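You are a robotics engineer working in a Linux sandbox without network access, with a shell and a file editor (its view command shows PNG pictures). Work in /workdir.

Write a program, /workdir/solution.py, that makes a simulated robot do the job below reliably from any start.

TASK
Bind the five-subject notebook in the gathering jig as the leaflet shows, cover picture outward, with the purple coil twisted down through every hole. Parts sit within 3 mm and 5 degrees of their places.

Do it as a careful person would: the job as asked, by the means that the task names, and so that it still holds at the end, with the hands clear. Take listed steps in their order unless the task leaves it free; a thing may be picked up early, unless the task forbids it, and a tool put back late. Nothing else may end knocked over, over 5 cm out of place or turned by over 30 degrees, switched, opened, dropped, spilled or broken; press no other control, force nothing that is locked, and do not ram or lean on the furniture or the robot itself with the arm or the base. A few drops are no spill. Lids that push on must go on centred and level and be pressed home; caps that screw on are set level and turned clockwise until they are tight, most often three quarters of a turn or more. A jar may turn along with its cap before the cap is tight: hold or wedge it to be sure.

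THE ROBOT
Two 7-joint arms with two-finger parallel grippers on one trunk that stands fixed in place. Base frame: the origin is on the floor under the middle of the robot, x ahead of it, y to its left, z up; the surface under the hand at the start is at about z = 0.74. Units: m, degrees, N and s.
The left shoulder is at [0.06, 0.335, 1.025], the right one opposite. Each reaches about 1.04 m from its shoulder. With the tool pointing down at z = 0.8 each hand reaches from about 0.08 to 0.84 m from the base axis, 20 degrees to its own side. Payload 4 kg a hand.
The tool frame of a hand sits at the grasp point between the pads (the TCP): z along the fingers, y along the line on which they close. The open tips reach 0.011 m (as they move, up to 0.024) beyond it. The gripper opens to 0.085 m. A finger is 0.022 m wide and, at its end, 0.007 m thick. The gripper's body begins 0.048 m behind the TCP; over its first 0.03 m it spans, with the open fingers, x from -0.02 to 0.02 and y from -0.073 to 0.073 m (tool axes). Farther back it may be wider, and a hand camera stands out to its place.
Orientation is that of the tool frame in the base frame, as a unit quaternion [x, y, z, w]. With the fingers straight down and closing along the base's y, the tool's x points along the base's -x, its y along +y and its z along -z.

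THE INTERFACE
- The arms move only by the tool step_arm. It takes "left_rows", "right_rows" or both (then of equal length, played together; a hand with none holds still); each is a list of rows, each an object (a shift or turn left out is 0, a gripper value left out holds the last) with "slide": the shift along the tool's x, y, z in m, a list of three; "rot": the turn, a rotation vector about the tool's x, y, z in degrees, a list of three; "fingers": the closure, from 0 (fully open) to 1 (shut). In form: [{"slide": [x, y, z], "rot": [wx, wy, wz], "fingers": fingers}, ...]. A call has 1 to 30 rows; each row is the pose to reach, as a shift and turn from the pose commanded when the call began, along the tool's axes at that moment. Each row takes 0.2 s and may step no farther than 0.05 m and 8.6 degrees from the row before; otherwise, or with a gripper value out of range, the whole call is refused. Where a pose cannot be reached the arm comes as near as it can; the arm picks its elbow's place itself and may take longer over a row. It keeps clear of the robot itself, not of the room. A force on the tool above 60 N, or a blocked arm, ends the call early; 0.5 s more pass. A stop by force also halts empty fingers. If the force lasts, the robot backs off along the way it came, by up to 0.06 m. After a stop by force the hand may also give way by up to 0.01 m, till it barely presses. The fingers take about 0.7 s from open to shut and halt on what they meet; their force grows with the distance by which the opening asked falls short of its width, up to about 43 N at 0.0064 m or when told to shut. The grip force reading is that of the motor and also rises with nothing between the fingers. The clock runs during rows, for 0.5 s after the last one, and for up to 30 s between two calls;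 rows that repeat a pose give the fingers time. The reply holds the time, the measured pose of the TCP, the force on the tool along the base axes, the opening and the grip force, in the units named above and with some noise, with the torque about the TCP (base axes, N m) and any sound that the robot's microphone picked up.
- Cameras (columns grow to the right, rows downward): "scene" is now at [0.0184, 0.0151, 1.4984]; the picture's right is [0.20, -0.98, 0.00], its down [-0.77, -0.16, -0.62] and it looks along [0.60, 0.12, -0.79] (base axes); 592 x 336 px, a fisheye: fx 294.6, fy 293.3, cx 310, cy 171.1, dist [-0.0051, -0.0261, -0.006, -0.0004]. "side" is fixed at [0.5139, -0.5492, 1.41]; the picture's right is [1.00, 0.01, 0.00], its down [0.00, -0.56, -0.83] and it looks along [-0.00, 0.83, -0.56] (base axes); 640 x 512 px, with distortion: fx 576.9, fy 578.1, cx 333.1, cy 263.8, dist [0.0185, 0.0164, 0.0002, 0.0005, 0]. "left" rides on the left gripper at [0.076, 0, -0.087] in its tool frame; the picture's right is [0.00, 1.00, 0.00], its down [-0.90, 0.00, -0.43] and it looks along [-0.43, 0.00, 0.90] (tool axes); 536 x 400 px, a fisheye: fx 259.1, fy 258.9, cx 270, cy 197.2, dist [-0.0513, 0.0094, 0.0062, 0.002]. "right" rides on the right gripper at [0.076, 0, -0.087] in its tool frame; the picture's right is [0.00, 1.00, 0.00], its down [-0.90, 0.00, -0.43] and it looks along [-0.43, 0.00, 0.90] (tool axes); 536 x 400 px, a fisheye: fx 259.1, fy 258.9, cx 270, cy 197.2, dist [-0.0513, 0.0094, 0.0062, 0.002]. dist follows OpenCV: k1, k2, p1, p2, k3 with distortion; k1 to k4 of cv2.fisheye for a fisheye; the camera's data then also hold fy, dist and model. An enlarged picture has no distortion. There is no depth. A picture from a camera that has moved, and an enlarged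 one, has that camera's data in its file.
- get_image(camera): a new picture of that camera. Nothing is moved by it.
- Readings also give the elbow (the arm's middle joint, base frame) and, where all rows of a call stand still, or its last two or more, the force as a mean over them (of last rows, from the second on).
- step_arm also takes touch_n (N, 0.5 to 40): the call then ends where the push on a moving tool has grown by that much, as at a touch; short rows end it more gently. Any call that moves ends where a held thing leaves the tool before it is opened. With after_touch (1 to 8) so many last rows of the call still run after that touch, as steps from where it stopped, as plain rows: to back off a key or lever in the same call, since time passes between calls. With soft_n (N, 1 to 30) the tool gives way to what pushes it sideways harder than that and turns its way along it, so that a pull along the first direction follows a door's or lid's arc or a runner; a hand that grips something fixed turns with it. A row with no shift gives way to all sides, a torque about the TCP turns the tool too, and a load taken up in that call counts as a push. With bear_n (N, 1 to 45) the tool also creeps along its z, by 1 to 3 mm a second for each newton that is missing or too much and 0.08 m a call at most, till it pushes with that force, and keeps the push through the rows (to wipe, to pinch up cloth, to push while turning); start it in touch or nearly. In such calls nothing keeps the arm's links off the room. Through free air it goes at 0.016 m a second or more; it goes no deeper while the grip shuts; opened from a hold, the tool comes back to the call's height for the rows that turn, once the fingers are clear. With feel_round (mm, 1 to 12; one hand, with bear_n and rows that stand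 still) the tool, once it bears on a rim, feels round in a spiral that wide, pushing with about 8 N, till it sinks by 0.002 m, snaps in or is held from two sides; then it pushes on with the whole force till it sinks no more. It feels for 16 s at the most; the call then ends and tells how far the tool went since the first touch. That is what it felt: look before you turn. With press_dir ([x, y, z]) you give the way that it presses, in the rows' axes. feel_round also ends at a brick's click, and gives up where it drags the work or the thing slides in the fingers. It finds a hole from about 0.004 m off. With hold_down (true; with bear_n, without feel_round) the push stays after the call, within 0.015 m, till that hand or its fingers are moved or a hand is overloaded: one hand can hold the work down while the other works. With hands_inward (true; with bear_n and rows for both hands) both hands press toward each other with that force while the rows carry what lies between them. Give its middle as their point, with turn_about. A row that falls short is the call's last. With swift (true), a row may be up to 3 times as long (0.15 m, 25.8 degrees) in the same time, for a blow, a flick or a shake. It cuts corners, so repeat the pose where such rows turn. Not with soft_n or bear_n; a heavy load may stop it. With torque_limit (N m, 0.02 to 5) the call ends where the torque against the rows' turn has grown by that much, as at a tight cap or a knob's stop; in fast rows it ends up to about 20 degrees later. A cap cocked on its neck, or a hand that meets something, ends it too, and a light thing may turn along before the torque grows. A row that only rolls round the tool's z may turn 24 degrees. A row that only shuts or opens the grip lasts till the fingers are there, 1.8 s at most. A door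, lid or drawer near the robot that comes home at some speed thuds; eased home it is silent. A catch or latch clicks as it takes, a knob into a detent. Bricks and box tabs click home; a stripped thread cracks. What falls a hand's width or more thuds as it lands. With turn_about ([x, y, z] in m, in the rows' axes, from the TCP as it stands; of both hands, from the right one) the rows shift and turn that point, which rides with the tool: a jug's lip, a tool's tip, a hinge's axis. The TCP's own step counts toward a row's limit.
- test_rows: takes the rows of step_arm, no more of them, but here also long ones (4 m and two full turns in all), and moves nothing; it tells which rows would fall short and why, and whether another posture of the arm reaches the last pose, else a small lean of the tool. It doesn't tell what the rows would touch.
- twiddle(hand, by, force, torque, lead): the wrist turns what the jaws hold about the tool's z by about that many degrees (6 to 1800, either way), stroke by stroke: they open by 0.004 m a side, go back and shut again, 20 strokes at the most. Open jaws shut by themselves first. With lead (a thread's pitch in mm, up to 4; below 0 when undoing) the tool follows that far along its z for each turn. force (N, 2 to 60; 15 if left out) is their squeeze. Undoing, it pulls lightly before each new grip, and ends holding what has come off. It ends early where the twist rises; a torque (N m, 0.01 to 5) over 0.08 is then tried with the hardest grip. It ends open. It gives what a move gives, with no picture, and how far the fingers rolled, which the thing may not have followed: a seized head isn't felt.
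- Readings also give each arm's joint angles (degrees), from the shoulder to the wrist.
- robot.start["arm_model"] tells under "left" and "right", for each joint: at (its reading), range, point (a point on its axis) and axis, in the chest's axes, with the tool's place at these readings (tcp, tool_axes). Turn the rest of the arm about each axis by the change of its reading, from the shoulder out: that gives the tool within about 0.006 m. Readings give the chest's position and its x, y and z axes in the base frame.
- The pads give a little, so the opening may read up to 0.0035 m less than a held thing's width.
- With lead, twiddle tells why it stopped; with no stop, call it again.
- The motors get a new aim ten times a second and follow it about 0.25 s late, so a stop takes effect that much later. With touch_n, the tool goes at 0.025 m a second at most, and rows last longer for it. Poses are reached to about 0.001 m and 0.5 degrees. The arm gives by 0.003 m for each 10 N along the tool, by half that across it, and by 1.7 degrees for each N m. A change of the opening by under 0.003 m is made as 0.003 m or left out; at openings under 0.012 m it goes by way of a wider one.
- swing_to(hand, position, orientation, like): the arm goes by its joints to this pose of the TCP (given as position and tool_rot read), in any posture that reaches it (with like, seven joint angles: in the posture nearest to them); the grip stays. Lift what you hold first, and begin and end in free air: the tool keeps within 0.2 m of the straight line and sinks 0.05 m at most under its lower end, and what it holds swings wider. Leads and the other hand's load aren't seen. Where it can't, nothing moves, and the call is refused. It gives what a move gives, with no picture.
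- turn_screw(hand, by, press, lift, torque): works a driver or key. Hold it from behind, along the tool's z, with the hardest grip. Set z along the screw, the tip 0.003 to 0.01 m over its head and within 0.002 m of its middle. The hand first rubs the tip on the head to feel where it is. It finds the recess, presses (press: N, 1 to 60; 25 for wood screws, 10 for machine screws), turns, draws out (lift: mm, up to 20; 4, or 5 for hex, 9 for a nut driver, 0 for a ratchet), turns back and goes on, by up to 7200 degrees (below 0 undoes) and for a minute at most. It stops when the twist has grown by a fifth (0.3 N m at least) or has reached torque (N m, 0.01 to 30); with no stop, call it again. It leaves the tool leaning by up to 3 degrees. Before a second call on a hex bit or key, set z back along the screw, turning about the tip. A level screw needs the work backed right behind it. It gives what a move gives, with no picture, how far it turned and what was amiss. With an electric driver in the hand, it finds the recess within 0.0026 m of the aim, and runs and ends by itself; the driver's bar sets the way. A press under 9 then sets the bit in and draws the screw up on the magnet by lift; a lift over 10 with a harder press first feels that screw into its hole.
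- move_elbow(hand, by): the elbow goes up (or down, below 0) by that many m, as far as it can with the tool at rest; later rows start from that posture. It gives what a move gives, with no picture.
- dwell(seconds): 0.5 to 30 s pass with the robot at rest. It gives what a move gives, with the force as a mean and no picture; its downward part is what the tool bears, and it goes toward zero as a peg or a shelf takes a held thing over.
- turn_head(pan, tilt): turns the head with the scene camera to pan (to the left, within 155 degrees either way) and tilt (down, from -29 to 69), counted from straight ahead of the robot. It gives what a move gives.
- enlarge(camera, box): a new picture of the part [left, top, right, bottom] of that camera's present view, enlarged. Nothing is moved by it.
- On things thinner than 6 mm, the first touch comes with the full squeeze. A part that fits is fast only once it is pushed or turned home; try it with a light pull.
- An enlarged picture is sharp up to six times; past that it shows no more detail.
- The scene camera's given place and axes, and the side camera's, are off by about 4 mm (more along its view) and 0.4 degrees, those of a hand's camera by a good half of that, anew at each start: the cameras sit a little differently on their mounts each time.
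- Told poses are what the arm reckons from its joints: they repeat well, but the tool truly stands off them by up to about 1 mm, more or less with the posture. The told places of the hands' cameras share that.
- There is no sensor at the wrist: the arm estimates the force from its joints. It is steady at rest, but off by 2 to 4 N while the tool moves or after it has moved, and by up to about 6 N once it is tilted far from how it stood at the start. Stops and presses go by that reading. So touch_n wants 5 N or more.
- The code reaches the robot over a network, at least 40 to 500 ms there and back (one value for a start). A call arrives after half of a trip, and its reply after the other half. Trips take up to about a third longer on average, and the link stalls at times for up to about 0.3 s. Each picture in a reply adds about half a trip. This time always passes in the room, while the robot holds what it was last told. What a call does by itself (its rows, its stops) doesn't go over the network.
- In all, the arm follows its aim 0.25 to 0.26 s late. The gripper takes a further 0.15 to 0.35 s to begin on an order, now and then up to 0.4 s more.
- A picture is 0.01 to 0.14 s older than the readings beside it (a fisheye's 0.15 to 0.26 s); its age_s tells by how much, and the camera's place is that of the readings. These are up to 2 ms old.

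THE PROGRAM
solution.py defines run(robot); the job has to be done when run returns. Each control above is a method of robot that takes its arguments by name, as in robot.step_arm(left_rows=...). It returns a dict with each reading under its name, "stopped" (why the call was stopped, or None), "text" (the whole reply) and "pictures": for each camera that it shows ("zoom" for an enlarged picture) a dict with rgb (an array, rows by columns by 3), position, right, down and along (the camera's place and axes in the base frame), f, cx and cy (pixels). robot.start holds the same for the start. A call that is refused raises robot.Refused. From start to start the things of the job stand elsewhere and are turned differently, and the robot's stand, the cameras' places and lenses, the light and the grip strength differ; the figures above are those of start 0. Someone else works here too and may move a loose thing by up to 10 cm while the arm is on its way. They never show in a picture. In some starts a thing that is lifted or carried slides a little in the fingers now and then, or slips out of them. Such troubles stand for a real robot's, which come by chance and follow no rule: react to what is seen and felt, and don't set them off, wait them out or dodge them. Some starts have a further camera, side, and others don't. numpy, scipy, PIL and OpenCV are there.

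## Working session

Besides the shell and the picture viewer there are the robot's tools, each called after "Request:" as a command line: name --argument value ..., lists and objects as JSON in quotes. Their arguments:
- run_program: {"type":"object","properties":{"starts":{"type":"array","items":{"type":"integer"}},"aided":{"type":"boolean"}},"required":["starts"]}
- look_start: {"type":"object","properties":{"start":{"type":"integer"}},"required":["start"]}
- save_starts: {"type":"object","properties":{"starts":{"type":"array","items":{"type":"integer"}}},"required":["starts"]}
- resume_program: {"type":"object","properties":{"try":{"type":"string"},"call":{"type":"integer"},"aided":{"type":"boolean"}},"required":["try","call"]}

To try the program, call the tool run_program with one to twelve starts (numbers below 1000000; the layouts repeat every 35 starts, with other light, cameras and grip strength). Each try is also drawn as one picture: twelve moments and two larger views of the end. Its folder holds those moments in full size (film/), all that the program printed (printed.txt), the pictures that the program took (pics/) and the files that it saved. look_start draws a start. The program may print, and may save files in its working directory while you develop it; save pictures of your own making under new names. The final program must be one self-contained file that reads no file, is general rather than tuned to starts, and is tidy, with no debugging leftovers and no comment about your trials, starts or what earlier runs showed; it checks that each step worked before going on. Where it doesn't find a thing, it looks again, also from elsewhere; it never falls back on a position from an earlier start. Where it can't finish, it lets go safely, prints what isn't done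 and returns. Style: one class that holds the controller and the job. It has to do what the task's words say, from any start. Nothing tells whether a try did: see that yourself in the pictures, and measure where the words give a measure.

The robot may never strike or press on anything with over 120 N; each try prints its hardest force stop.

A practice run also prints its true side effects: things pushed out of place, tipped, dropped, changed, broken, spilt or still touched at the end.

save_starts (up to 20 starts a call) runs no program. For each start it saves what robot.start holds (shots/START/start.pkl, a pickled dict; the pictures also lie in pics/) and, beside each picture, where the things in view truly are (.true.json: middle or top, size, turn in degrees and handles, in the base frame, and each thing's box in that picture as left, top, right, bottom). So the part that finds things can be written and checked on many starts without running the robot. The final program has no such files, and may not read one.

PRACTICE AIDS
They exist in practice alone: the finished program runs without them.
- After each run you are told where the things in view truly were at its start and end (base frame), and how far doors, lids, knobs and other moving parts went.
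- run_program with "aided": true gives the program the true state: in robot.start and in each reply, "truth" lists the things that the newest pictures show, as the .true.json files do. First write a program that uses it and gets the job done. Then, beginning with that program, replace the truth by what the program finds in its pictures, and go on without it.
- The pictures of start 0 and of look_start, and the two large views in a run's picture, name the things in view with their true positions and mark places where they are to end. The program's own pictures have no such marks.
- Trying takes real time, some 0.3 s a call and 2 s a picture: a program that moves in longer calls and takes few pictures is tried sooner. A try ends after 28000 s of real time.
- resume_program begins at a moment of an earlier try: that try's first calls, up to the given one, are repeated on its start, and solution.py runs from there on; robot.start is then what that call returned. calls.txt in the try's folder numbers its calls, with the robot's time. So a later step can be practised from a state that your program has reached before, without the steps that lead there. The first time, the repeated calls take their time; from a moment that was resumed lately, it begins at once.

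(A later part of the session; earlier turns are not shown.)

```bash
cd /workdir; cat src/20_vision.py src/30_robot.py | cut -c1-220
```

```text
# ---------------------------------------------------------------- pictures

WIRE_TONE = np.array([-0.5, 0, 1])           # the coil's wire is dark and purple


def pixels(shot, points):
    """Where points given in the camera's axes fall in its picture."""
    x, y, z = np.moveaxis(points, -1, 0)
    if shot.get("model") == "fisheye":
        radius = np.hypot(x, y) + 1e-9
        angle = np.arctan2(radius, z)
        scale = angle * np.polyval(np.r_[shot["dist"][::-1], 1], angle * angle) / radius
    else:
        scale = 1 / np.maximum(z, 1e-3)
    return np.stack([shot["f"] * x * scale + shot["cx"],
                     shot.get("fy", shot["f"]) * y * scale + shot["cy"]], -1)


def sampled(image, where):
    where = where.astype(np.float32)
    return cv2.remap(image, where[..., 0], where[..., 1], cv2.INTER_LINEAR,
                     borderMode=cv2.BORDER_REPLICATE)


def tones(rgb):
    """Brightness, red over blue, and red and blue over green, as logarithms."""
    red, green, blue = np.moveaxis(np.log(cv2.GaussianBlur(np.float32(rgb), (0, 0), 0.8) + 20), 2, 0)
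    return np.dstack([(red + green + blue) / 3, red - blue, red + blue - 2 * green])


def profiles(shot, centres, normals, offsets):
    """The tones across lines in a picture, averaged a little along them."""
    across = centres[:, None] + offsets[:, None] * normals[:, None]
    along = (normals[:, ::-1] * [1, -1])[:, None]
    return sum(sampled(shot["tones"], across + k * along) for k in (-2, -1, 0, 1, 2)) / 5


def find_marks(shot, centres, normals, reach, wire):
    """How far along each normal the clearest edge lies, and how clear it is (0 to 1). With wire,
    a width in pixels, it looks for a purple line instead."""
    side = max(3, round(2 * wire)) if wire else 1
    count = int(2 * reach) + side + 2
    offsets = np.arange(-count, count + 1) / 2
    tone = profiles(shot, centres, normals, offsets)
    if wire:
        purple = cv2.GaussianBlur(np.float32(tone @ WIRE_TONE), (0, 1), wire / 2)
        strength = purple[:, side:-side] - (purple[:, :-2 * side] + purple[:, 2 * side:]) / 2
    else:
        strength = np.linalg.norm((tone[:, 2:] - tone[:, :-2]) * [1.5, 1.5, 1.0], axis=2)
    offsets = offsets[side + 1:-side - 1]
    before, middle, after = strength[:, :-2], strength[:, 1:-1], strength[:, 2:]
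    score = middle * np.exp(-(offsets / reach) ** 2) * ((middle > before) & (middle >= after))
    best = np.arange(len(centres)), score.argmax(1)
    bend = np.minimum(before[best] - 2 * middle[best] + after[best], -1e-9)
    found = offsets[best[1]] + np.clip((before[best] - after[best]) / (4 * bend), -0.5, 0.5)
    return found, np.clip((middle[best] - 0.04) / 0.16, 0, 1) * (score[best] > 0)


def body(form, pose, give=(0, 0, 0, 0, 0, 0)):
    """A shape at a pose, which a fit may change by about give (mm and degrees, in its axes)."""
    return dict(form, pose=pose, give=np.r_[np.array(give[:3]) / 1000, np.radians(give[3:])])


def shaded(points, eye, balls):
    """Which points have one of the balls between them and the eye."""
    lengths = np.linalg.norm(points - eye, axis=1, keepdims=True)
    centres = balls[:, :3] - eye
    abreast = (points - eye) / lengths @ centres.T
    nearest = abreast.clip(0, lengths)
    return ((centres ** 2).sum(1) + nearest * (nearest - 2 * abreast) < balls[:, 3] ** 2).any(1)


def in_view(shot, eye, thing, others, outline=False):
    """The points of a body that a camera at eye sees: their numbers, their pixels, the normals
    of their lines in the picture and the pixels to a metre there."""
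    local = inv(eye) @ thing["pose"]
    points = moved(local, thing["points"])
    centres = pixels(shot, points)
    along = pixels(shot, moved(local, thing["points"] + 1e-4 * thing["tangents"])) - centres
    length = np.linalg.norm(along, axis=1) + 1e-12
    scale = shot["f"] / np.maximum(points[:, 2], 1e-3)
    size = np.array(shot["rgb"].shape[1::-1])
    seen = (length > 3e-5 * scale) & (centres > 5).all(1) & (centres < size - 6).all(1)
    if outline and not thing["wire"]:
        sight = thing["points"] - inv(local)[:3, 3]
        seen &= np.einsum("nfi,ni->nf", thing["faces"], sight).prod(1) < 0
    seen &= ~shaded(moved(thing["pose"], thing["points"]), eye[:3, 3], shot["arms"])
    for other in list(others) + shot["screens"]:
        into = inv(other["pose"])
        seen[seen] = ~blocked(moved(into @ thing["pose"], thing["points"][seen]),
                              moved(into, eye[:3, 3]), other["solids"])
    normals = along[:, ::-1] * [-1, 1] / length[:, None]
    return np.flatnonzero(seen), centres[seen], normals[seen], scale[seen]


def fit(shots, things, reaches, screens=(), mounts=None):
    """Moves the bodies, and the cameras by their give, till the bodies' edges lie on those in
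    the pictures. reaches (mm) tells how far edges are looked for, round by round; screens only
    hide things. With mounts, a give for each camera, their shared errors are fitted and returned.
    Each body gets its new pose and, as support, the share of its points that met an edge."""
    mounts = mounts or {}
    gives = [item["give"] for item in things + shots] + list(mounts.values())
    prior = 1 / np.maximum(np.concatenate(gives), 1e-8) ** 2
    change = np.zeros((len(gives), 6))
    starts = [thing["pose"] for thing in things]
    slots = [[len(things) + i] + [len(things) + len(shots) + k
                                  for k, name in enumerate(mounts) if name == shot["camera"]]
             for i, shot in enumerate(shots)]

    def eye(i):
        return shots[i]["eye"] @ twist(change[slots[i]].sum(0))

    for reach in reaches:
        marks, met = [], np.zeros((len(things), 2))
        for (i, shot), (j, thing) in itertools.product(enumerate(shots), enumerate(things)):
            seen, centres, normals, scale = in_view(shot, eye(i), thing, things + list(screens),
                                                    outline=reach > 1.2)
            if len(seen) < 4:
                continue
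            per_mm = np.median(scale) / 1000
            found, clear = find_marks(shot, centres, normals, max(1.5, reach * per_mm),
                                      1.4 * per_mm * thing["wire"])
            marks.append((i, j, thing["points"][seen], normals, centres + normals * found[:, None],
                          scale, clear / (1 + 1 / per_mm) ** 2))
            met[j] += np.sum((clear > 0.05) & (np.abs(found) < 0.6 + 0.3 * per_mm)), len(seen)
        for _ in range(3):
            normal, slope = np.diag(prior), prior * change.ravel()
            for i, j, points, normals, targets, scale, weight in marks:
                local = inv(eye(i)) @ things[j]["pose"]
                at = moved(local, points)
                error = ((pixels(shots[i], at) - targets) * normals).sum(1) / scale
                push = np.c_[normals, -(normals * at[:, :2]).sum(1) / at[:, 2]]
                own = push @ local[:3, :3]
                rates = np.zeros((len(points),) + change.shape)
                rates[:, j] = np.c_[own, np.cross(points, own)]
                rates[:, slots[i]] = -np.c_[push, np.cross(at, push)][:, None]
                rates = rates.reshape(len(points), -1)
                weight = weight / (1 + (error / (0.0003 * reach)) ** 2) / (0.0006 * reach) ** 2
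                normal += rates.T @ (rates * weight[:, None])
                slope += rates.T @ (error * weight)
            change -= np.linalg.solve(normal, slope).reshape(change.shape)
            for thing, start, step in zip(things, starts, change):
                thing["pose"] = start @ twist(step)
    for thing, (hits, count) in zip(things, met):
        thing["support"] = hits / max(count, 30)
    for i, shot in enumerate(shots):
        shot["eye"] = eye(i)
    return dict(zip(mounts, map(twist, change[len(things) + len(shots):])))


def best_fit(shots, things, screens=(), reaches=(4, 3, 2, 1.2, 0.8)):
    """Fits each of several guesses by itself and gives them, the best supported first."""
    for thing in things:
        fit([dict(shot) for shot in shots], [thing], reaches, screens)
    return sorted(things, key=lambda thing: -thing["support"])


def agreement(shot, thing, offsets, outline=False):
    """How well the edges of a body run along those of a picture, for each of many shifts of it."""
    across, down = (cv2.Sobel(shot["tones"], cv2.CV_32F, *way, scale=1 / 8) for way in ((1, 0), (0, 1)))
    grain = np.dstack([(across ** 2 - down ** 2).sum(2), 2 * (across * down).sum(2)])
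    grain /= (across ** 2 + down ** 2).sum(2, keepdims=True) + 0.03 ** 2
    grain = cv2.GaussianBlur(grain, (0, 0), 1.0)
    seen, _, normals, _ = in_view(shot, shot["eye"], thing, [thing], outline)
    if len(seen) < 30:
        return np.zeros(len(offsets))
    every = 3 if outline else 1
    (x, y), into = normals[::every].T, inv(shot["eye"])
    points = moved(into @ thing["pose"], thing["points"][seen[::every]]) + (offsets @ into[:3, :3].T)[:, None]
    return (sampled(grain, pixels(shot, points)) * np.c_[x * x - y * y, 2 * x * y]).sum(2).mean(1)


def lattice(step, *spans):
    """All shifts in such steps that are within these spans along x, y and z."""
    return step * np.array(list(itertools.product(
        *[range(-round(span / step), round(span / step) + 1) for span in spans])))


def search(shot, form, middle, span, yaws, avoid=None):
    """Tries a shape all over the table within span of the middle, at these yaws, and gives the
    pose at which its outline runs best along the picture's edges. It stays 0.1 m from avoid."""
    middle, offsets = np.r_[middle[:2], TABLE], lattice(0.004, span, span, 0)
    if avoid is not None:
        offsets = offsets[np.linalg.norm(middle + offsets - avoid, axis=1) > 0.1]
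    scores = np.array([agreement(shot, body(form, shift(*middle) @ turn(z=yaw)), offsets, outline=True)
                       for yaw in yaws])
    yaw, spot = np.unravel_index(scores.argmax(), scores.shape)
    return scores.max(), shift(*middle + offsets[spot]) @ turn(z=yaws[yaw])


def colour_of(shot, pose):
    """The tones of the upper part of a sheet's face, or None where an arm hides it."""
    face = moved(pose, [(0, y, z) for y in np.linspace(-0.04, 0.03, 8)
                        for z in np.linspace(0.108, 0.138, 6)])
    face = face[~shaded(face, shot["eye"][:3, 3], shot["arms"])]
    if len(face) < 8:
        return None
    return np.median(sampled(shot["tones"], pixels(shot, moved(inv(shot["eye"]), face[None]))), (0, 1))


def tip_lag(shot, pose, screens):
    """By how many degrees the tip of the coil is behind where that pose has it. The wire is told
    by how it looks two turns on; where it is hidden or runs by a later turn, nothing is told."""
    turns = np.arange(-1, 3, 0.01)
    points, tangents = helix(turns)
    wire = dict(COIL, pose=pose, points=points, tangents=tangents)
    seen, centres, normals, scale = in_view(shot, shot["eye"], wire, screens)
    if not len(seen):
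        return 0
    width = max(1.5, 0.0014 * np.median(scale))
    purple = profiles(shot, centres, normals, np.array([-width, 0, width])) @ WIRE_TONE
    on, beside = np.full((2, len(turns)), np.nan)
    on[seen], beside[seen] = purple[:, 1], purple[:, ::2].mean(1)
    crowded = (cdist(centres, centres) < 1.5 * width) & (turns[seen] > turns[seen, None] + 0.1)
    beside[seen[crowded.any(1)]] = np.nan
    (turns, _), (on, later), (beside, _) = (np.split(row, 2) for row in (turns, on, beside))
    usual = (later - beside).clip(0, 0.4)
    score = np.cumsum(np.nan_to_num(usual / 2 - (on - beside).clip(0, usual))) - 2 * np.abs(turns)
    return 360 * min(turns[score > score.max() - 0.3], key=abs)


def tail_lag(shot, pose):
    """The same, more finely, for the coil's upper end where it stands free before the wall."""
    angles = np.arange(-60, 60, 0.5)
    where = pixels(shot, moved(inv(shot["eye"]) @ pose, helix(TURNS + angles / 360)[0][None]))
    purple = sampled(shot["tones"], where)[0, :, 2]
    on, off = np.median(purple[:30]), np.median(purple[-30:])
    if on - off < 0.15:
        return 0
    return angles[np.cumsum(purple - (on + off) / 2).argmax()] - 2.3     # less the rim of its end


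def likeness(shot, name):
    """Where a picture has the colour of that sheet, and where that of the wood."""
    table = lattice(0.01, 0.15, 0.28, 0) + (0.58, 0.17, TABLE)
    table = pixels(shot, moved(inv(shot["eye"]), table))
    table = table[((table > 20) & (table < np.array(shot["rgb"].shape[1::-1]) - 20)).all(1)]
    tone = shot["tones"] - np.median(sampled(shot["tones"], table[None]), (0, 1)) + COLOURS["wood"]
    gaps = np.array([np.linalg.norm((tone - colour) * (0.45, 1, 1), axis=2)
                     for colour in COLOURS.values()])
    nearest = np.where(gaps.min(0) < 0.5, np.array(list(COLOURS))[gaps.argmin(0)], "")
    return cv2.GaussianBlur(np.float32(np.dstack([nearest == name, nearest == "wood"])), (0, 0), 3)


def taken(centres, normals, others):
    """Which of these places of a sheet are those of the sheets in the other poses."""
    near = cdist(centres, [moved(pose, (0, 0, HEIGHT / 2)) for pose in others]) < 0.02
    return (near & (np.abs(normals @ np.array(others)[:, :3, 0].T) > 0.98)).any(1)


def hunt(shots, name, middle, others):
    """The pose in which a sheet that lies anyhow near middle, but not where the others stand,
    best covers the patches of its colour. The best of many guesses are varied, round by round."""
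    grid = lattice(1 / 7, 0, 4 / 7, 4 / 7)
    inside = np.abs(grid).max(1) < 0.5
    patches, chance = [likeness(shot, name) for shot in shots], np.random.default_rng(0)
    centres = middle + chance.normal(size=(9000, 3)) * (0.08, 0.06, 0.025)
    spins = Rotation.from_euler("xyz", chance.normal(size=(9000, 3)) * (0.15, 3, 0.4)).as_matrix()
    for spread in 0.8 ** np.arange(12):
        points = centres[:, None] + (grid * (0, WIDTH, HEIGHT)) @ spins.transpose(0, 2, 1)
        scores = -4 * ((centres - middle) ** 2).sum(1) - taken(centres, spins[:, :, 0], others)
        scores -= points[:, inside, 2].min(1) < TABLE - 0.005
        for shot, patch in zip(shots, patches):
            sheet, wood = sampled(patch, pixels(shot, moved(inv(shot["eye"]), points))).T
            sight = centres - shot["eye"][:3, 3]
            facing = np.abs((sight * spins[:, :, 0]).sum(1)) / np.linalg.norm(sight, axis=1)
            scores += facing * np.where(inside[:, None], sheet - 0.2 - 0.8 * wood, -1.5 * sheet).mean(0)
        best = np.repeat(np.argsort(-scores)[:60], 25)
        steps = chance.normal(size=(len(best), 6)) * spread
        steps[::25] = 0
        centres = centres[best] + 0.015 * steps[:, :3]
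        spins = Rotation.from_rotvec(0.2 * steps[:, 3:]).as_matrix() @ spins[best]
    return frame(centres[0], spins[0, :, 0], spins[0, :, 2]) @ shift(z=-HEIGHT / 2)


def marks(shot, name, pose):
    """How well a sheet's holes, and how well its face, suit that pose. Either face of a section has
    its margin line on the viewer's left; of the cover, only the front is coloured."""
< truncated lines 281-373 >
...s with them."""

    def __init__(self, robot):
        self.robot = robot
        self.reading = robot.start
        self.arms = {hand: self.arm_model(hand) for hand in HANDS}
        self.aim = {hand: self.tool(hand) for hand in HANDS}
        self.lens = dict(robot.start["pictures"])
        self.mount = {camera: np.eye(4) for camera in HANDS + ("scene",)}
        self.jig = None            # as the arm that is named sees it
        self.jigs = {}
        self.racks = {}
        self.waiting = {}          # the rack and the slot of each sheet that is still to take
        self.colours = {}
        self.drawn = dict.fromkeys(HANDS, 0)
        self.gathered = []
        self.lost = None           # the hand that last dropped a sheet, and where
        self.fallen = None         # the pose of that sheet
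        self.loads = {}            # balls that cover what a hand swings along, in its tool axes
        self.coil = None           # its pose while it stands on the peg
        self.stood = None          # the same, once it has been taken
        self.spine = None          # the bound coil's axis for the left arm
        self.seen = None           # the same for the right arm and its camera
        self.phase = 0             # how far the coil's tip has gone round
        self.lean = np.eye(4)      # how the coil stands off its track
        self.azimuth = 0           # the side from which the left hand holds it
        self.stroke = (0, 0)       # the azimuths between which that hand may turn it
        self.drifts = {}           # how far each part of a stroke is wont to pull the coil off
        self.steadying = False     # whether the right hand holds it while the left one goes back

    # ------------------------------------------------------------ kinematics

    def arm_model(self, hand):
        model = self.reading["arm_model"][hand]
        chest = shift(*self.reading["chest position"])
        axes = np.array(model["axis"])
        return {"zero": np.radians(model["at"]), "range": np.radians(model["range"]),
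                "points": moved(chest, model["point"]),
                "axes": axes / np.linalg.norm(axes, axis=1, keepdims=True),
                "tool": chest @ frame(model["tcp"], model["tool_axes"][0], model["tool_axes"][2])}

    def tool(self, hand):
        pose = shift(*self.reading[hand + "_position"])
        pose[:3, :3] = Rotation.from_quat(self.reading[hand + "_tool_rot"]).as_matrix()
        return pose

    def joints(self, hand):
        return np.radians(self.reading[hand + "_joint angles"])

    def opening(self, hand):
        return self.reading[hand + "_gripper_width"]

    def chain(self, hand, joints):
        """The tool's pose and the joints' points and axes in a posture."""
        arm = self.arms[hand]
        spin, offset, points, axes = np.eye(3), np.zeros(3), [], []
        for point, axis, angle in zip(arm["points"], arm["axes"], joints - arm["zero"]):
            points.append(spin @ point + offset)
            axes.append(spin @ axis)
            spin = spin @ cv2.Rodrigues(axis * angle)[0]
            offset = points[-1] - spin @ point
        pose = shift(*offset)
        pose[:3, :3] = spin
        return pose @ arm["tool"], np.array(points), np.array(axes)

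    def solve(self, hand, joints, goal, rounds=2):
        """The posture in which the arm gets to a near pose: it moves its joints the least."""
        for _ in range(rounds):
            pose, points, axes = self.chain(hand, joints)
            error = np.r_[goal[:3, 3] - pose[:3, 3], untwist(goal @ inv(pose))[3:]]
            rates = np.c_[np.cross(axes, pose[:3, 3] - points), axes]
            joints = joints + rates @ np.linalg.solve(rates.T @ rates + 1e-4 * np.eye(6), error)
        return joints

    def postures(self, hand, goal):
        """Postures with the elbow up that reach a pose, the elbow swung in or out."""
        arm = self.arms[hand]
        wrist = moved(goal, (0, 0, -WRIST)) - arm["points"][1]
        heading = np.arctan2(wrist[1], wrist[0]) * np.sign(arm["axes"][0, 2])
        found = []
        for swivel in (0, 25, -25, 50, -50):
            joints = np.radians([0, 35, swivel, 65, 0, 70, 0]) + heading * np.eye(7)[0]
            across = (inv(self.chain(hand, joints)[0]) @ goal)[:3, 0]
            joints[6] = np.arctan2(across[1], across[0]) * (arm["axes"][6] @ arm["tool"][:3, 2])
            for pose in between(self.chain(hand, joints)[0], [goal], 0.06, 15):
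                joints = self.solve(hand, joints, pose)
            joints = (self.solve(hand, joints, goal, 4) + np.pi) % (2 * np.pi) - np.pi
            if apart(self.chain(hand, joints)[0], goal)[0] < 0.001:
                found.append(joints)
        return found

    def balls(self, hand, joints, opening):
        """Balls that cover an arm in a posture: those of its hand, then wrist, elbow and links."""
        pose, points, _ = self.chain(hand, joints)
        balls = balls_at(pose, np.r_[hand_balls(opening), self.loads.get(hand, np.zeros((0, 4)))])
        return np.r_[balls, np.c_[np.linspace(points[5], points[3], 6), [0.055] + [0.05] * 4 + [0.062]],
                     np.c_[np.linspace(points[3], points[1], 7)[1:5], [0.055] * 4]]

    def play(self, hand, joints, goals):
        """The postures through which rows would take an arm, as far as it can follow them."""
        low, high = self.arms[hand]["range"].T
        postures = []
        for pose in between(self.chain(hand, joints)[0], goals, 0.03, 10):
            joints = self.solve(hand, joints, pose)
            if (joints < low + 0.04).any() or (joints > high - 0.04).any() or joints[3] < 0.25:
                return None
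            postures.append(joints)
        return postures

    # ------------------------------------------------------------ keeping clear

    def obstacles(self):
        jig, pocket = self.jig, self.jig @ POCKET
        found = {"table": [block(np.eye(4), -1, 2, -2, 2, 0, TABLE)],
                 "trunk": [block(np.eye(4), -0.2, 0.14, -0.16, 0.16, 0, 1.6)],
                 "wall": [block(jig, -2, 2, 0.345, 1, -1, 2)],
                 "leaflet": [block(jig @ shift(0.18) @ turn(y=22), 0, 0.3, -0.45, 0.35, 0, 0.3)],
                 "other work": [block(jig, -0.16, 0.3, -1, -0.33, 0, 0.025),
                                block(jig, -0.2, 0.3, -1, -0.58, 0, 0.08)],
                 "jig": [block(jig, -0.055, 0.055, -0.087, 0.087, 0, 0.025),
                         block(pocket, -0.024, 0, -0.057, 0.031, 0, FRONT_WALL),
                         block(pocket, 0, 0.006, -0.057, 0.031, 0, 0.104)],
                 "stack": [block(pocket, -STACK, 0, -WIDTH / 2, WIDTH / 2, 0, HEIGHT)],
                 "racks": [block(rack, -0.125, 0.125, -0.06, 0.06, 0, 0.012)
                           for rack in self.racks.values()]}
        for side, rack in self.racks.items():
            found["racks"] += [block(rack @ place, *bounds) for place, bounds in walls(side)]
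        if self.fallen is not None:
            found["fallen"] = [block(self.fallen, -0.003, 0, -WIDTH / 2, WIDTH / 2, 0, HEIGHT)]
        for name, (side, slot) in self.waiting.items():
            found[name] = [block(self.racks[side] @ slot_place(slot),
                                 -0.003, 0, -WIDTH / 2, WIDTH / 2, 0, HEIGHT)]
        if self.coil is not None:
            found["coil"] = [block(self.coil, -0.016, 0.016, -0.016, 0.016, 0, COIL_LENGTH + 0.002)]
        return found

    def room(self, hand, postures, opening, skip=(), alone=False):
        """How near an arm comes in these postures to things and to the other arm, which counts as
        parked if it is to work alone. Things named in skip are what the fingers work on; only the
        rest of the arm must keep off them."""
        other = HANDS[hand == "left"]
        others = self.balls(other, PARKED if alone else self.joints(other), self.opening(other))
        far, near = [], []
        for name, blocks in self.obstacles().items():
            (near if name in skip else far).extend(blocks)
        least = np.inf
        for joints in postures:
            balls = self.balls(hand, joints, opening)
            least = min(least, room_left(balls, far, others), room_left(balls[6:], near))
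        return least

    def plan(self, hand, goals, opening, skip=(), margin=0.005, reach=ARM_REACH - 0.006):
        """A posture from which an arm can go through these poses with room to spare, or None."""
        wrists = [moved(goal, (0, 0, -WRIST)) - self.arms[hand]["points"][1] for goal in goals]
        if np.linalg.norm(wrists, axis=1).max() > reach:
            return None
        for joints in self.postures(hand, goals[0]):
            postures = abs(joints[4]) < 1.4 and self.play(hand, joints, goals)
            if postures and self.room(hand, postures, opening, skip, alone=True) > margin:
                return joints
        return None

    # ------------------------------------------------------------ moving

    def follow(self, hand, poses, opening=None, **options):
        """Plays poses as rows and tells whether they all ran."""
        while poses:
            start, rows = self.aim[hand], []
            for pose in poses[:30]:
                gap = untwist(inv(start) @ pose)
                if rows and np.linalg.norm(gap[3:]) > 2.9:
                    break
                rows.append({"slide": gap[:3].tolist(), "rot": np.degrees(gap[3:]).tolist()})
                if opening is not None:
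                    rows[-1]["fingers"] = float(np.clip(1 - opening / OPENING, 0, 1))
            self.reading = self.robot.step_arm(**{hand + "_rows": rows}, **options)
            self.aim[hand], poses = poses[len(rows) - 1], poses[len(rows):]
            distance, angle = apart(self.aim[hand], self.tool(hand))
            if self.reading["stopped"] or distance > 0.008 or angle > 4:
                self.aim[hand] = self.tool(hand)
                return False
        return True

    def move(self, hand, *goals, step=0.03, opening=None, **options):
        """Goes straight from goal to goal and comes to rest."""
        poses = between(self.aim[hand], goals, step, min(7, 250 * step))
        return self.follow(hand, poses + poses[-1:], opening, **options)

    def grip(self, hand, opening):
        self.follow(hand, [self.aim[hand]], opening)

    def swing(self, hand, joints, splits=2):
        """Goes to a posture by the joints, in parts if need be, and tells whether it got there."""
        goal = self.chain(hand, joints)[0]
        try:
            self.reading = self.robot.swing_to(
                hand=hand, position=goal[:3, 3].tolist(), like=np.degrees(joints).tolist(),
                orientation=Rotation.from_matrix(goal[:3, :3]).as_quat().tolist())
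        except self.robot.Refused:
            print('REFUSED swing',hand,np.degrees(self.joints(hand)).round(),np.degrees(joints).round()) #dev
            return splits > 0 and all(self.swing(hand, stop, splits - 1)
                                      for stop in ((self.joints(hand) + joints) / 2, joints))
        self.aim[hand] = self.tool(hand) if self.reading["stopped"] else goal
        return not self.reading["stopped"]

    def travel(self, hand, joints):
        """Swings an arm to a posture, by a detour where things stand between."""
        start, opening = self.joints(hand), self.opening(hand)
        up, aside = np.radians(-15) * np.eye(7)[1], np.radians(20) * np.eye(7)[0]
        middle = (start + joints) / 2
        folded = np.r_[PARKED[:6], middle[6]]
        routes = [[], [middle + up], [start + up, joints + up], [middle + up + aside],
                  [middle + up - aside], [folded], [start + up, folded, joints + up]]
        ends = self.room(hand, [start, joints], opening)
        most = min(0.7 * ends, ends - 0.003)
        for wanted, route in itertools.product((0.025, 0.01), routes):
            stops = [start] + route + [joints]
            way = np.concatenate([np.linspace(a, b, 20) for a, b in zip(stops, stops[1:])])
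            if self.room(hand, way, opening) >= min(wanted, most):
                if not all(self.swing(hand, stop) for stop in stops[1:]):
                    raise Setback("the %s arm was stopped on its way" % hand)
                return
        raise Setback("the %s arm has no free way" % hand)

    def park(self, hand):
        if np.abs(self.joints(hand) - PARKED).max() > 0.2:
            self.travel(hand, PARKED)

    # ------------------------------------------------------------ looking

    def shot(self, camera, picture):
        eye = frame(picture["position"], picture["right"], picture["along"]) @ self.mount[camera]
        arms = [self.balls(hand, self.joints(hand), self.opening(hand))
                for hand in HANDS if hand != camera]
        screens = [hand_screen(self.tool(hand), self.opening(hand))
                   for hand in HANDS if hand == camera]
        return dict(picture, camera=camera, eye=eye, tones=tones(picture["rgb"]), give=SHOT_GIVE,
                    arms=np.concatenate(arms), screens=screens)

    def look(self, camera):
        self.lens[camera] = self.robot.get_image(camera=camera)["pictures"][camera]
        return self.shot(camera, self.lens[camera])

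    def zoom(self, camera, points):
        """An enlarged picture that just holds these points."""
        lens = self.lens[camera]
        if camera in HANDS:
            eye = self.tool(camera) @ HAND_CAMERA
        else:
            eye = frame(lens["position"], lens["right"], lens["along"])
        where = pixels(lens, moved(inv(eye @ self.mount[camera]), points))
        size = np.array(lens["rgb"].shape[1::-1])
        half = np.clip(np.ptp(where, axis=0).max() / 2 + 5, size[0] / 13, size[1] / 2)
        middle = np.clip((where.min(0) + where.max(0)) / 2, half, size - half)
        reply = self.robot.enlarge(camera=camera,
                                   box=[int(v) for v in np.r_[middle - half, middle + half]])
        return self.shot(camera, reply["pictures"]["zoom"])

    def look_from(self, hand, views, margin=0.02):
        """Takes an open hand to the first of these poses that it can reach, and gives its number."""
        for number, view in enumerate(views):
            joints = self.plan(hand, [view], OPENING, margin=margin)
            if joints is not None:
                self.travel(hand, joints)
                self.grip(hand, OPENING)
                return number
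        raise Setback("the %s camera has no place to look from" % hand)

    @staticmethod
    def viewpoint(target, distance, heading, dip, roll=0):
        """The tool pose whose camera looks at target from that far, toward that heading and that
        many degrees off straight down; with no roll the fingers lie beyond the target."""
        eye = shift(*target) @ turn(z=heading) @ turn(y=180 - dip) @ turn(z=90 + roll)
        return eye @ shift(z=-distance) @ inv(HAND_CAMERA)
```

```bash
cd /workdir; cat src/52_recover.py src/70_run.py src/dev.py src/z5.py | cut -c1-220
```

```text
    # ------------------------------------------------------------ picking up a fallen sheet

    def place_fallen(self, name, colour, shots, middle):
        """The pose of a fallen sheet that shows that colour near middle in these pictures, or None."""
        others = [self.racks[side] @ slot_place(slot) for side, slot in self.waiting.values()]
        others.append(self.jig @ POCKET @ shift(-STACK / 2))
        sheet = body(shape([box(-THICKNESS[name], 0, -WIDTH / 2, WIDTH / 2, 0, HEIGHT)]),
                     hunt(shots, colour, middle, others), (6, 6, 6, 5, 5, 5))
        screens = [self.rack_body(side) for side in HANDS]
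        for side, rack in zip(HANDS, screens):
            rack["solids"] += [planes_of(box(*bounds, place)) for place, bounds in walls(side)]
        fit(shots, [sheet], (8, 6, 4, 3, 2, 1.2, 0.8), screens + [body(JIG, self.jig)])
        centre = shift(-THICKNESS[name] / 2, 0, HEIGHT / 2)
        poses = [sheet["pose"] @ centre @ turn(*flip) @ inv(centre) for flip in 180 * np.eye(4, 3)]
        holes, faces = np.sum([[marks(shot, name, pose) for pose in poses] for shot in shots], 0).T
        faces += 0.005 * np.array(poses)[:, 2, 2]        # where both are alike, its top is up
        pose = poses[np.where(holes > 0.25 * holes.max(), faces, -np.inf).argmax()]
        middle = moved(pose, [(0, 0, HEIGHT / 2)])
        print(' marks',holes.round(2),faces.round(2)); print(' fallen',middle.round(3)[0],round(np.degrees(np.arccos(-pose[2,0]))),round(sheet['support'],2)) #dev
        seen = sheet["support"] > 0.45 and holes.max() > max(0.03, 5 * holes.min())
        return pose if seen and not taken(middle, [pose[:3, 0]], others) else None

    def plan_delivery(self, name, hand, lean, camera_side):
        """The posture above the jig from which a hand can put a sheet in with that grasp, then the
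        grasp, the tilt and the lean; None where it cannot."""
        grasp = edge_grasp(name, lean, camera_side)
        for tilt in (15, 30) if lean * camera_side < 20 else ():
            way = [pose @ grasp for pose in self.way_in(name, hand, tilt, lean)]
            above = self.plan(hand, way, 0.042, ("stack", "fallen"))
            if above is not None:
                return above, grasp, tilt, lean
        return None

    def plan_handover(self, name, giver, pinch):
        """The postures in which two hands meet to pass a sheet on from that pinch, and the plan of
        its delivery; None where there are none."""
        taker = HANDS[giver == "left"]
        spins = Rotation.random(8000, 0).as_matrix()
        spins = spins[np.abs(spins[:, :, 0] @ self.lens["scene"]["along"]) > 0.6]    # in plain view
        for lean, camera_side in itertools.product((0, -30, 30, -45, 45, -60), (1, -1)):
            grasp = edge_grasp(name, lean, camera_side)
            room = room_left(balls_at(pinch, hand_balls(0.02)), (), balls_at(grasp, hand_balls(0.03)))
            delivery = room > 0.005 and self.plan_delivery(name, taker, lean, camera_side)
            if not delivery:
                continue
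            strain = sum(np.linalg.norm(MEETING + spins @ moved(pose, (0, 0, -WRIST))
                                        - self.arms[hand]["points"][1] - (0.3, 0, 0.2), axis=1) ** 2
                         for hand, pose in ((giver, pinch), (taker, grasp)))
            for spin in spins[np.argsort(strain)[:100:5]]:
                place = frame(MEETING, spin[:, 0], spin[:, 2])
                met = [self.plan(hand, [place @ pose @ shift(z=z) for z in depths], 0.03, margin=0.04)
                       for hand, pose, depths in ((giver, pinch, (0, -0.06)), (taker, grasp, (-0.06, 0)))]
                if all(joints is not None and joints[3] < np.radians(122) for joints in met):
                    print(' handover',taker,lean,camera_side,np.degrees(met).round()) #dev
                    return met, delivery
        return None

    def plan_pinch(self, name):
        """Chooses a hand and a free edge of the fallen sheet. Returns the hand, its posture, its poses
        down to the edge, its grasp, the postures of a handover if it takes one, and the delivery."""
        blocks = [part for kind, parts in self.obstacles().items() for part in parts if kind != "fallen"]
        options = []
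        for edge, share, lean, camera_side, pitch in itertools.product(
                (0, 90, 180, 270), range(-3, 4), range(-60, 61, 15), (1, -1), range(-30, 31, 10)):
            along = share / 3 * ((HEIGHT if edge % 180 else WIDTH) / 2 - BITE)
            tool = self.fallen @ edge_grasp(name, lean, camera_side, edge, along, pitch)
            room = room_left(balls_at(tool, hand_balls(PINCH)), blocks)
            if room > 0.001:
                outward = -(self.fallen @ edge_grasp(name, 0, 1, edge, 0, pitch))[:3, 2]
                out = shift(*(0.07 * outward)) @ tool
                direct = edge == share == 0 and (lean, camera_side)
                options.append((abs(pitch) + abs(lean) / 5 - 1500 * min(room, 0.012) - 25 * bool(direct),
                                [shift(z=max(0.08, 1 - out[2, 3])) @ out, out, tool],
                                edge_grasp(name, lean, camera_side, edge, along), direct))
        print(' options',len(options)) #dev
        for (_, way, pinch, direct), hand in itertools.product(sorted(options, key=lambda o: o[0]), HANDS):
            joints = self.plan(hand, way, PINCH, ("fallen",), 0.001)
            if joints is None:
                continue
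            delivery = direct and self.plan_delivery(name, hand, *direct)
            onward = (None, delivery) if delivery else self.plan_handover(name, hand, pinch)
            if onward:
                print(' pinch',hand,round(_,1),direct,mm(inv(way[2])@self.fallen@pinch)[3:],moved(pinch,(0,0,TIP)).round(3),way[2][:3,2].round(2),np.degrees(joints).round()) #dev
                return (hand, joints, way, pinch) + onward
        raise Setback("the fallen %s sheet has no free edge within reach" % name)

    def find_fallen(self, name):
        """Looks for a sheet below where it was dropped, and then farther about."""
        hand, dropped = self.lost
        for aside in ((0, 0), (0.08, 0), (-0.08, 0)):
            middle = np.r_[dropped[:2] + aside, TABLE + 0.05]
            around = middle + box(-0.15, 0.15, -0.12, 0.12, -0.03, 0.06)
            shots = self.look_round(hand, middle, around) + [self.zoom("scene", around)]
            for colour in [name] + ["white"] * (name == "cover"):        # its back is white
                self.fallen = self.place_fallen(name, colour, shots, middle)
                self.log.append(dict(fallen=shots,pose=self.fallen,middle=middle,name=name)); self.note(shots,[body(SHEETS[name],self.fallen)] if self.fallen is not None else []); self.truth() #dev
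                if self.fallen is not None:
                    return
        raise Setback("the %s sheet has fallen and was not found" % name)

    def carry(self, hand, grasp, joints):
        """Swings an arm with a sheet to a posture, and tells whether it still holds it."""
        self.loads = {hand: sheet_balls(grasp)}
        try:
            if self.holds_sheet(hand):
                self.travel(hand, joints)
        except Setback:
            if self.holds_sheet(hand):
                raise
        self.loads = {}
        if self.holds_sheet(hand):
            return True
        print("LOST again"); show(self,hand,"lost") #dev
        self.note_loss(hand)
        return False

    def hand_over(self, name, giver, pinch, meeting, grasp):
        """Lets the other hand take the sheet by its top edge, and returns that hand."""
        taker = HANDS[giver == "left"]
        goal = self.tool(giver) @ inv(self.see_held(name, giver, pinch)) @ grasp
        self.grip(taker, 0.03)
        self.travel(taker, meeting)
        self.move(taker, goal @ shift(z=-0.04))
        if self.move(taker, goal, step=0.005, touch_n=8):
            self.grip(taker, 0)
        show(self,taker,'taken'); show(self,giver,'giver'); self.note([self.zoom('scene',moved(goal,box(-.1,.1,-.1,.1,-.05,.17)))],[]) #dev
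        if not self.holds_sheet(taker):
            raise Setback("the %s sheet could not be passed to the other hand" % name)
        self.grip(giver, 0.02)
        self.move(giver, self.aim[giver] @ shift(z=-0.06), step=0.015)
        self.loads = {taker: sheet_balls(grasp)}
        self.park(giver)
        return taker

    def pick_up(self, name):
        """Draws a fallen sheet out by a free edge, passes it to the other hand unless that is its top
        edge, and carries it over the jig. Returns what take_sheet does."""
        self.find_fallen(name)
        hand, joints, (above, out, tool), pinch, met, (ready, grasp, tilt, lean) = self.plan_pinch(name)
        self.grip(hand, PINCH)
        self.travel(hand, joints)
        if self.move(hand, out, step=0.02, touch_n=10):
            self.move(hand, tool, step=0.004, touch_n=8)
        show(self,hand,'at %.1f'%(1000*apart(self.aim[hand],tool)[0])); self.note([self.zoom('scene',moved(tool,box(-.12,.12,-.12,.12,-.1,.12))),self.look(hand)],[]) #dev
        self.grip(hand, 0)
        show(self,hand,'pinched') #dev
        self.move(hand, out, step=0.005)
        self.move(hand, above, step=0.015)
        show(self,hand,'lifted'); self.truth() #dev
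        self.fallen = None
        if met:
            if not self.carry(hand, pinch, met[0]):
                return None
            hand = self.hand_over(name, hand, pinch, met[1], grasp)
        if not self.carry(hand, grasp, ready):
            return None
        self.move(hand, self.way_in(name, hand, tilt, lean)[1] @ grasp)
        return hand, grasp, tilt, lean

    # ------------------------------------------------------------ the job

    def withdraw(self):
        """Lets go and takes the hands clear."""
        for hand in HANDS:
            if self.opening(hand) > 0.001:
                self.grip(hand, max(0.042, self.opening(hand)))
            if self.tool(hand)[2, 3] < 1:
                self.move(hand, self.aim[hand] @ shift(z=-0.06), step=0.015, touch_n=10)
        for hand in HANDS:
            self.park(hand)

    def bind(self):
        steps = {"finding the things": self.survey, "gathering the sheets": self.gather,
                 "twisting the coil in": self.thread, "the last check": self.finish}
        for number, step in enumerate(steps.values()):
            try:
                step()
                keep(self,step.__name__) #dev
            except (Setback, self.robot.Refused) as reason:
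                print("Not done: %s (%s)." % (", ".join(list(steps)[number:]), reason))
                print("SETBACK",reason,self.reading['time_s']); keep(self,'end') #dev
                break
        try:
            self.withdraw()
        except (Setback, self.robot.Refused) as reason:
            print("The hands could not be parked (%s)." % reason)
            print("NOPARK",reason) #dev


def run(robot):
    Binder(robot).bind()
    say(([l for l in open('log.txt') if l.startswith('   T')] or [''])[-1].strip()) #dev


import pickle
np.set_printoptions(precision=4, suppress=True, linewidth=170)
def show(b, h, tag=''):
    l=b.reading; print(tag,h[0],l['time_s'],l[h+'_position'],'F',l[h+'_contact_force'],'T',l[h+'_ft_torque'],'w',l[h+'_gripper_width'],'j7',l[h+'_joint angles'][6],l['stopped'] or '')
def mm(M): v=untwist(M); return np.round(np.r_[v[:3]*1000,np.degrees(v[3:])],2)
def overlay(shots, things, name=None, screens=(), scale=1.3):
    ims=[]
    for s in shots:
        im=cv2.resize(np.ascontiguousarray(s['rgb'][:,:,::-1]),None,fx=scale,fy=scale,interpolation=cv2.INTER_CUBIC); im=(255*(im/255.)**.75).astype(np.uint8)
        for t,c in zip(things,[(0,0,255),(0,255,0),(0,255,255),(255,0,255),(255,255,0)]*3):
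            for u,v in (in_view(s,s['eye'],t,list(things)+list(screens))[1]+.5)*scale-.5: cv2.circle(im,(int(u+.5),int(v+.5)),1,c,-1)
        ims.append(im)
    H=max(i.shape[0] for i in ims); M=np.concatenate([np.pad(i,((0,H-i.shape[0]),(0,0),(0,0))) for i in ims],1)
    if name: cv2.imwrite(name,M)
    return M
def dump(name,obj):
    def strip(o):
        if isinstance(o,dict): return {k:strip(v) for k,v in o.items() if k!='tones'}
        if isinstance(o,(list,tuple)): return [strip(v) for v in o]
        return o
    pickle.dump(strip(obj),open(name,'wb'))
def undump(name):
    def fill(o):
        if isinstance(o,dict):
            o={k:fill(v) for k,v in o.items()}
            if 'jpg' in o: o['rgb']=cv2.imdecode(o.pop('jpg'),1)
            if 'rgb' in o: o['tones']=tones(o['rgb'])
        elif isinstance(o,list): o=[fill(v) for v in o]
        return o
    return fill(pickle.load(open(name,'rb')))
def resumed(robot,start):
    st=pickle.load(open(f'/workdir/shots/{start}/start.pkl','rb')); s=dict(robot.start); s['arm_model']=st['arm_model']; s['pictures']=st['pictures']
    class R:
        Refused=robot.Refused
        def __getattr__(_,k): return getattr(robot,k)
    r=R(); r.start=s; return Binder(r)
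def truth(r): print('   T',[(u['name'][:5],u['centre'],u['yaw'],u['tilt']) for u in r['truth'] if u['size'][1] in(.148,.171)])
def tr(r): print('   T',' '.join('(%d %d %d|%d %d)'%(u['centre'][0]*1000+.5-550,u['centre'][1]*1000+.5-189,u['centre'][2]*1000+.5-843,u['yaw']+90,u['tilt']) for u in r['truth'] if u['size'][1] in(.148,.171)))
def sheet_of(ims,name,cols=4):
    ims=[cv2.resize(i,(500,500)) for i in ims]; ims+=[0*ims[0]]*(-len(ims)%cols)
    cv2.imwrite(name,np.concatenate([np.concatenate(ims[k:k+cols],1) for k in range(0,len(ims),cols)],0)[:,:,::-1])
def load_shot(b,f):
    import json; d=json.load(open(f[:-4]+'.json')); d['rgb']=np.ascontiguousarray(cv2.imread(f)[:,:,::-1]); cam=f.split('_')[-1][:-4]
    return b.shot(cam if cam!='zoom' else d.get('camera',b.zcam),d)

Binder.log=[]; Binder.count=0
def _note(self,shots,things,screens=()):
    self.count+=1; cv2.imwrite('n%03d.jpg'%self.count,overlay(shots,things,screens=screens,scale=1)); print('   [n%03d t%.0f]'%(self.count,self.reading['time_s']))
def _truth(self):
    T=self.robot.get_image(camera='scene').get('truth')
    if not T: return
    J=shift(round((self.jig[0,3]-.008)/.05)*.05+.008,round((self.jig[1,3]+.008)/.05)*.05-.008,.74)@POCKET; out=[]
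    for u in T:
        if u['size'][1] in(.148,.171):
            p=moved(inv(J),u['centre'])*1000-(0,0,74)
            if abs(p[1])<100 or u['tilt'] not in (80,92): out.append('%s(%.1f %.1f %.1f|%d %d)'%(u['name'][0],*p,u['yaw']+90,u['tilt']))
    print('   T',' '.join(out))
Binder.note=_note; Binder.truth=_truth
STATE='aim lens mount jig jigs racks waiting colours gathered coil'.split()
def save_state(b,name='state.pkl'): dump(name,{k:v for k,v in b.__dict__.items() if k not in('robot','reading')})
def load_state(robot,f):
    b=Binder.__new__(Binder); b.__dict__.update(undump(f)); b.robot=robot; b.reading=robot.start; return b
import builtins
say=builtins.print
if not globals().get('OFFLINE') and not __import__('os').path.exists('/workdir/src/10_head.py') or __import__('os').getcwd()!='/workdir':
    def print(*a,**k):
        with open('log.txt','a') as f: say(*a,**k,file=f)
        if a and isinstance(a[0],str) and a[0].strip()[:4].isupper() and len(a[0].strip())>3: say(*a,**k)
def keep(b,name):
    log,b.log=b.log,[]
    if name!='survey': dump(name+'_log.pkl',log)
    b.last={k:v for k,v in b.reading.items() if k not in('pictures','truth')}; save_state(b,name+'.pkl'); print('saved',name,b.reading['time_s'])

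import sys
_follow=Binder.follow
def _f(self,hand,poses,opening=None,**o):
    fr=sys._getframe(1)
    if fr.f_code.co_name=='take_sheet' and fr.f_locals['name'] in Binder.todrop:
        name=fr.f_locals['name']; Binder.todrop.remove(name); rng=Binder.rng
        r=int(rng.integers(9,13) if rng.random()<1 else rng.integers(13,len(poses)-4))
        _follow(self,hand,poses[:r]+poses[r-1:r]); self.grip(hand,0.005)
        print('DROP',name,hand,r,len(poses),self.reading['time_s']); keep(self,'lost%d'%ORDER.index(name)); return False
    return _follow(self,hand,poses,opening,**o)
Binder.follow=_f
def run(robot):
    b=Binder(robot); b.survey(); Binder.rng=rng=np.random.default_rng(int(abs(b.jig[0,3]*1e7+b.racks['left'][0,3]*1e6)))
    Binder.todrop=[n for n in ORDER if rng.random()<.6]; strays=0
    for name in ORDER:
        if not Binder.todrop: break
        try:
            fell=False
            for _ in range(5):
                fell|=name not in b.waiting
                plan=b.take_sheet(name) if name in b.waiting else b.pick_up(name)
                if plan: break
            else: raise Setback('five times')
            b.put_sheet(name,*plan)
            if fell: print('DONE',name,b.reading['time_s'])
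        except (Setback,robot.Refused) as e:
            print('SETBACK',e,b.reading['time_s']); b.truth(); keep(b,'bad%d'%ORDER.index(name)); strays+=1
            if strays>1 or 'fallen' not in str(e): break
            b.fallen=None
    keep(b,'end')
```

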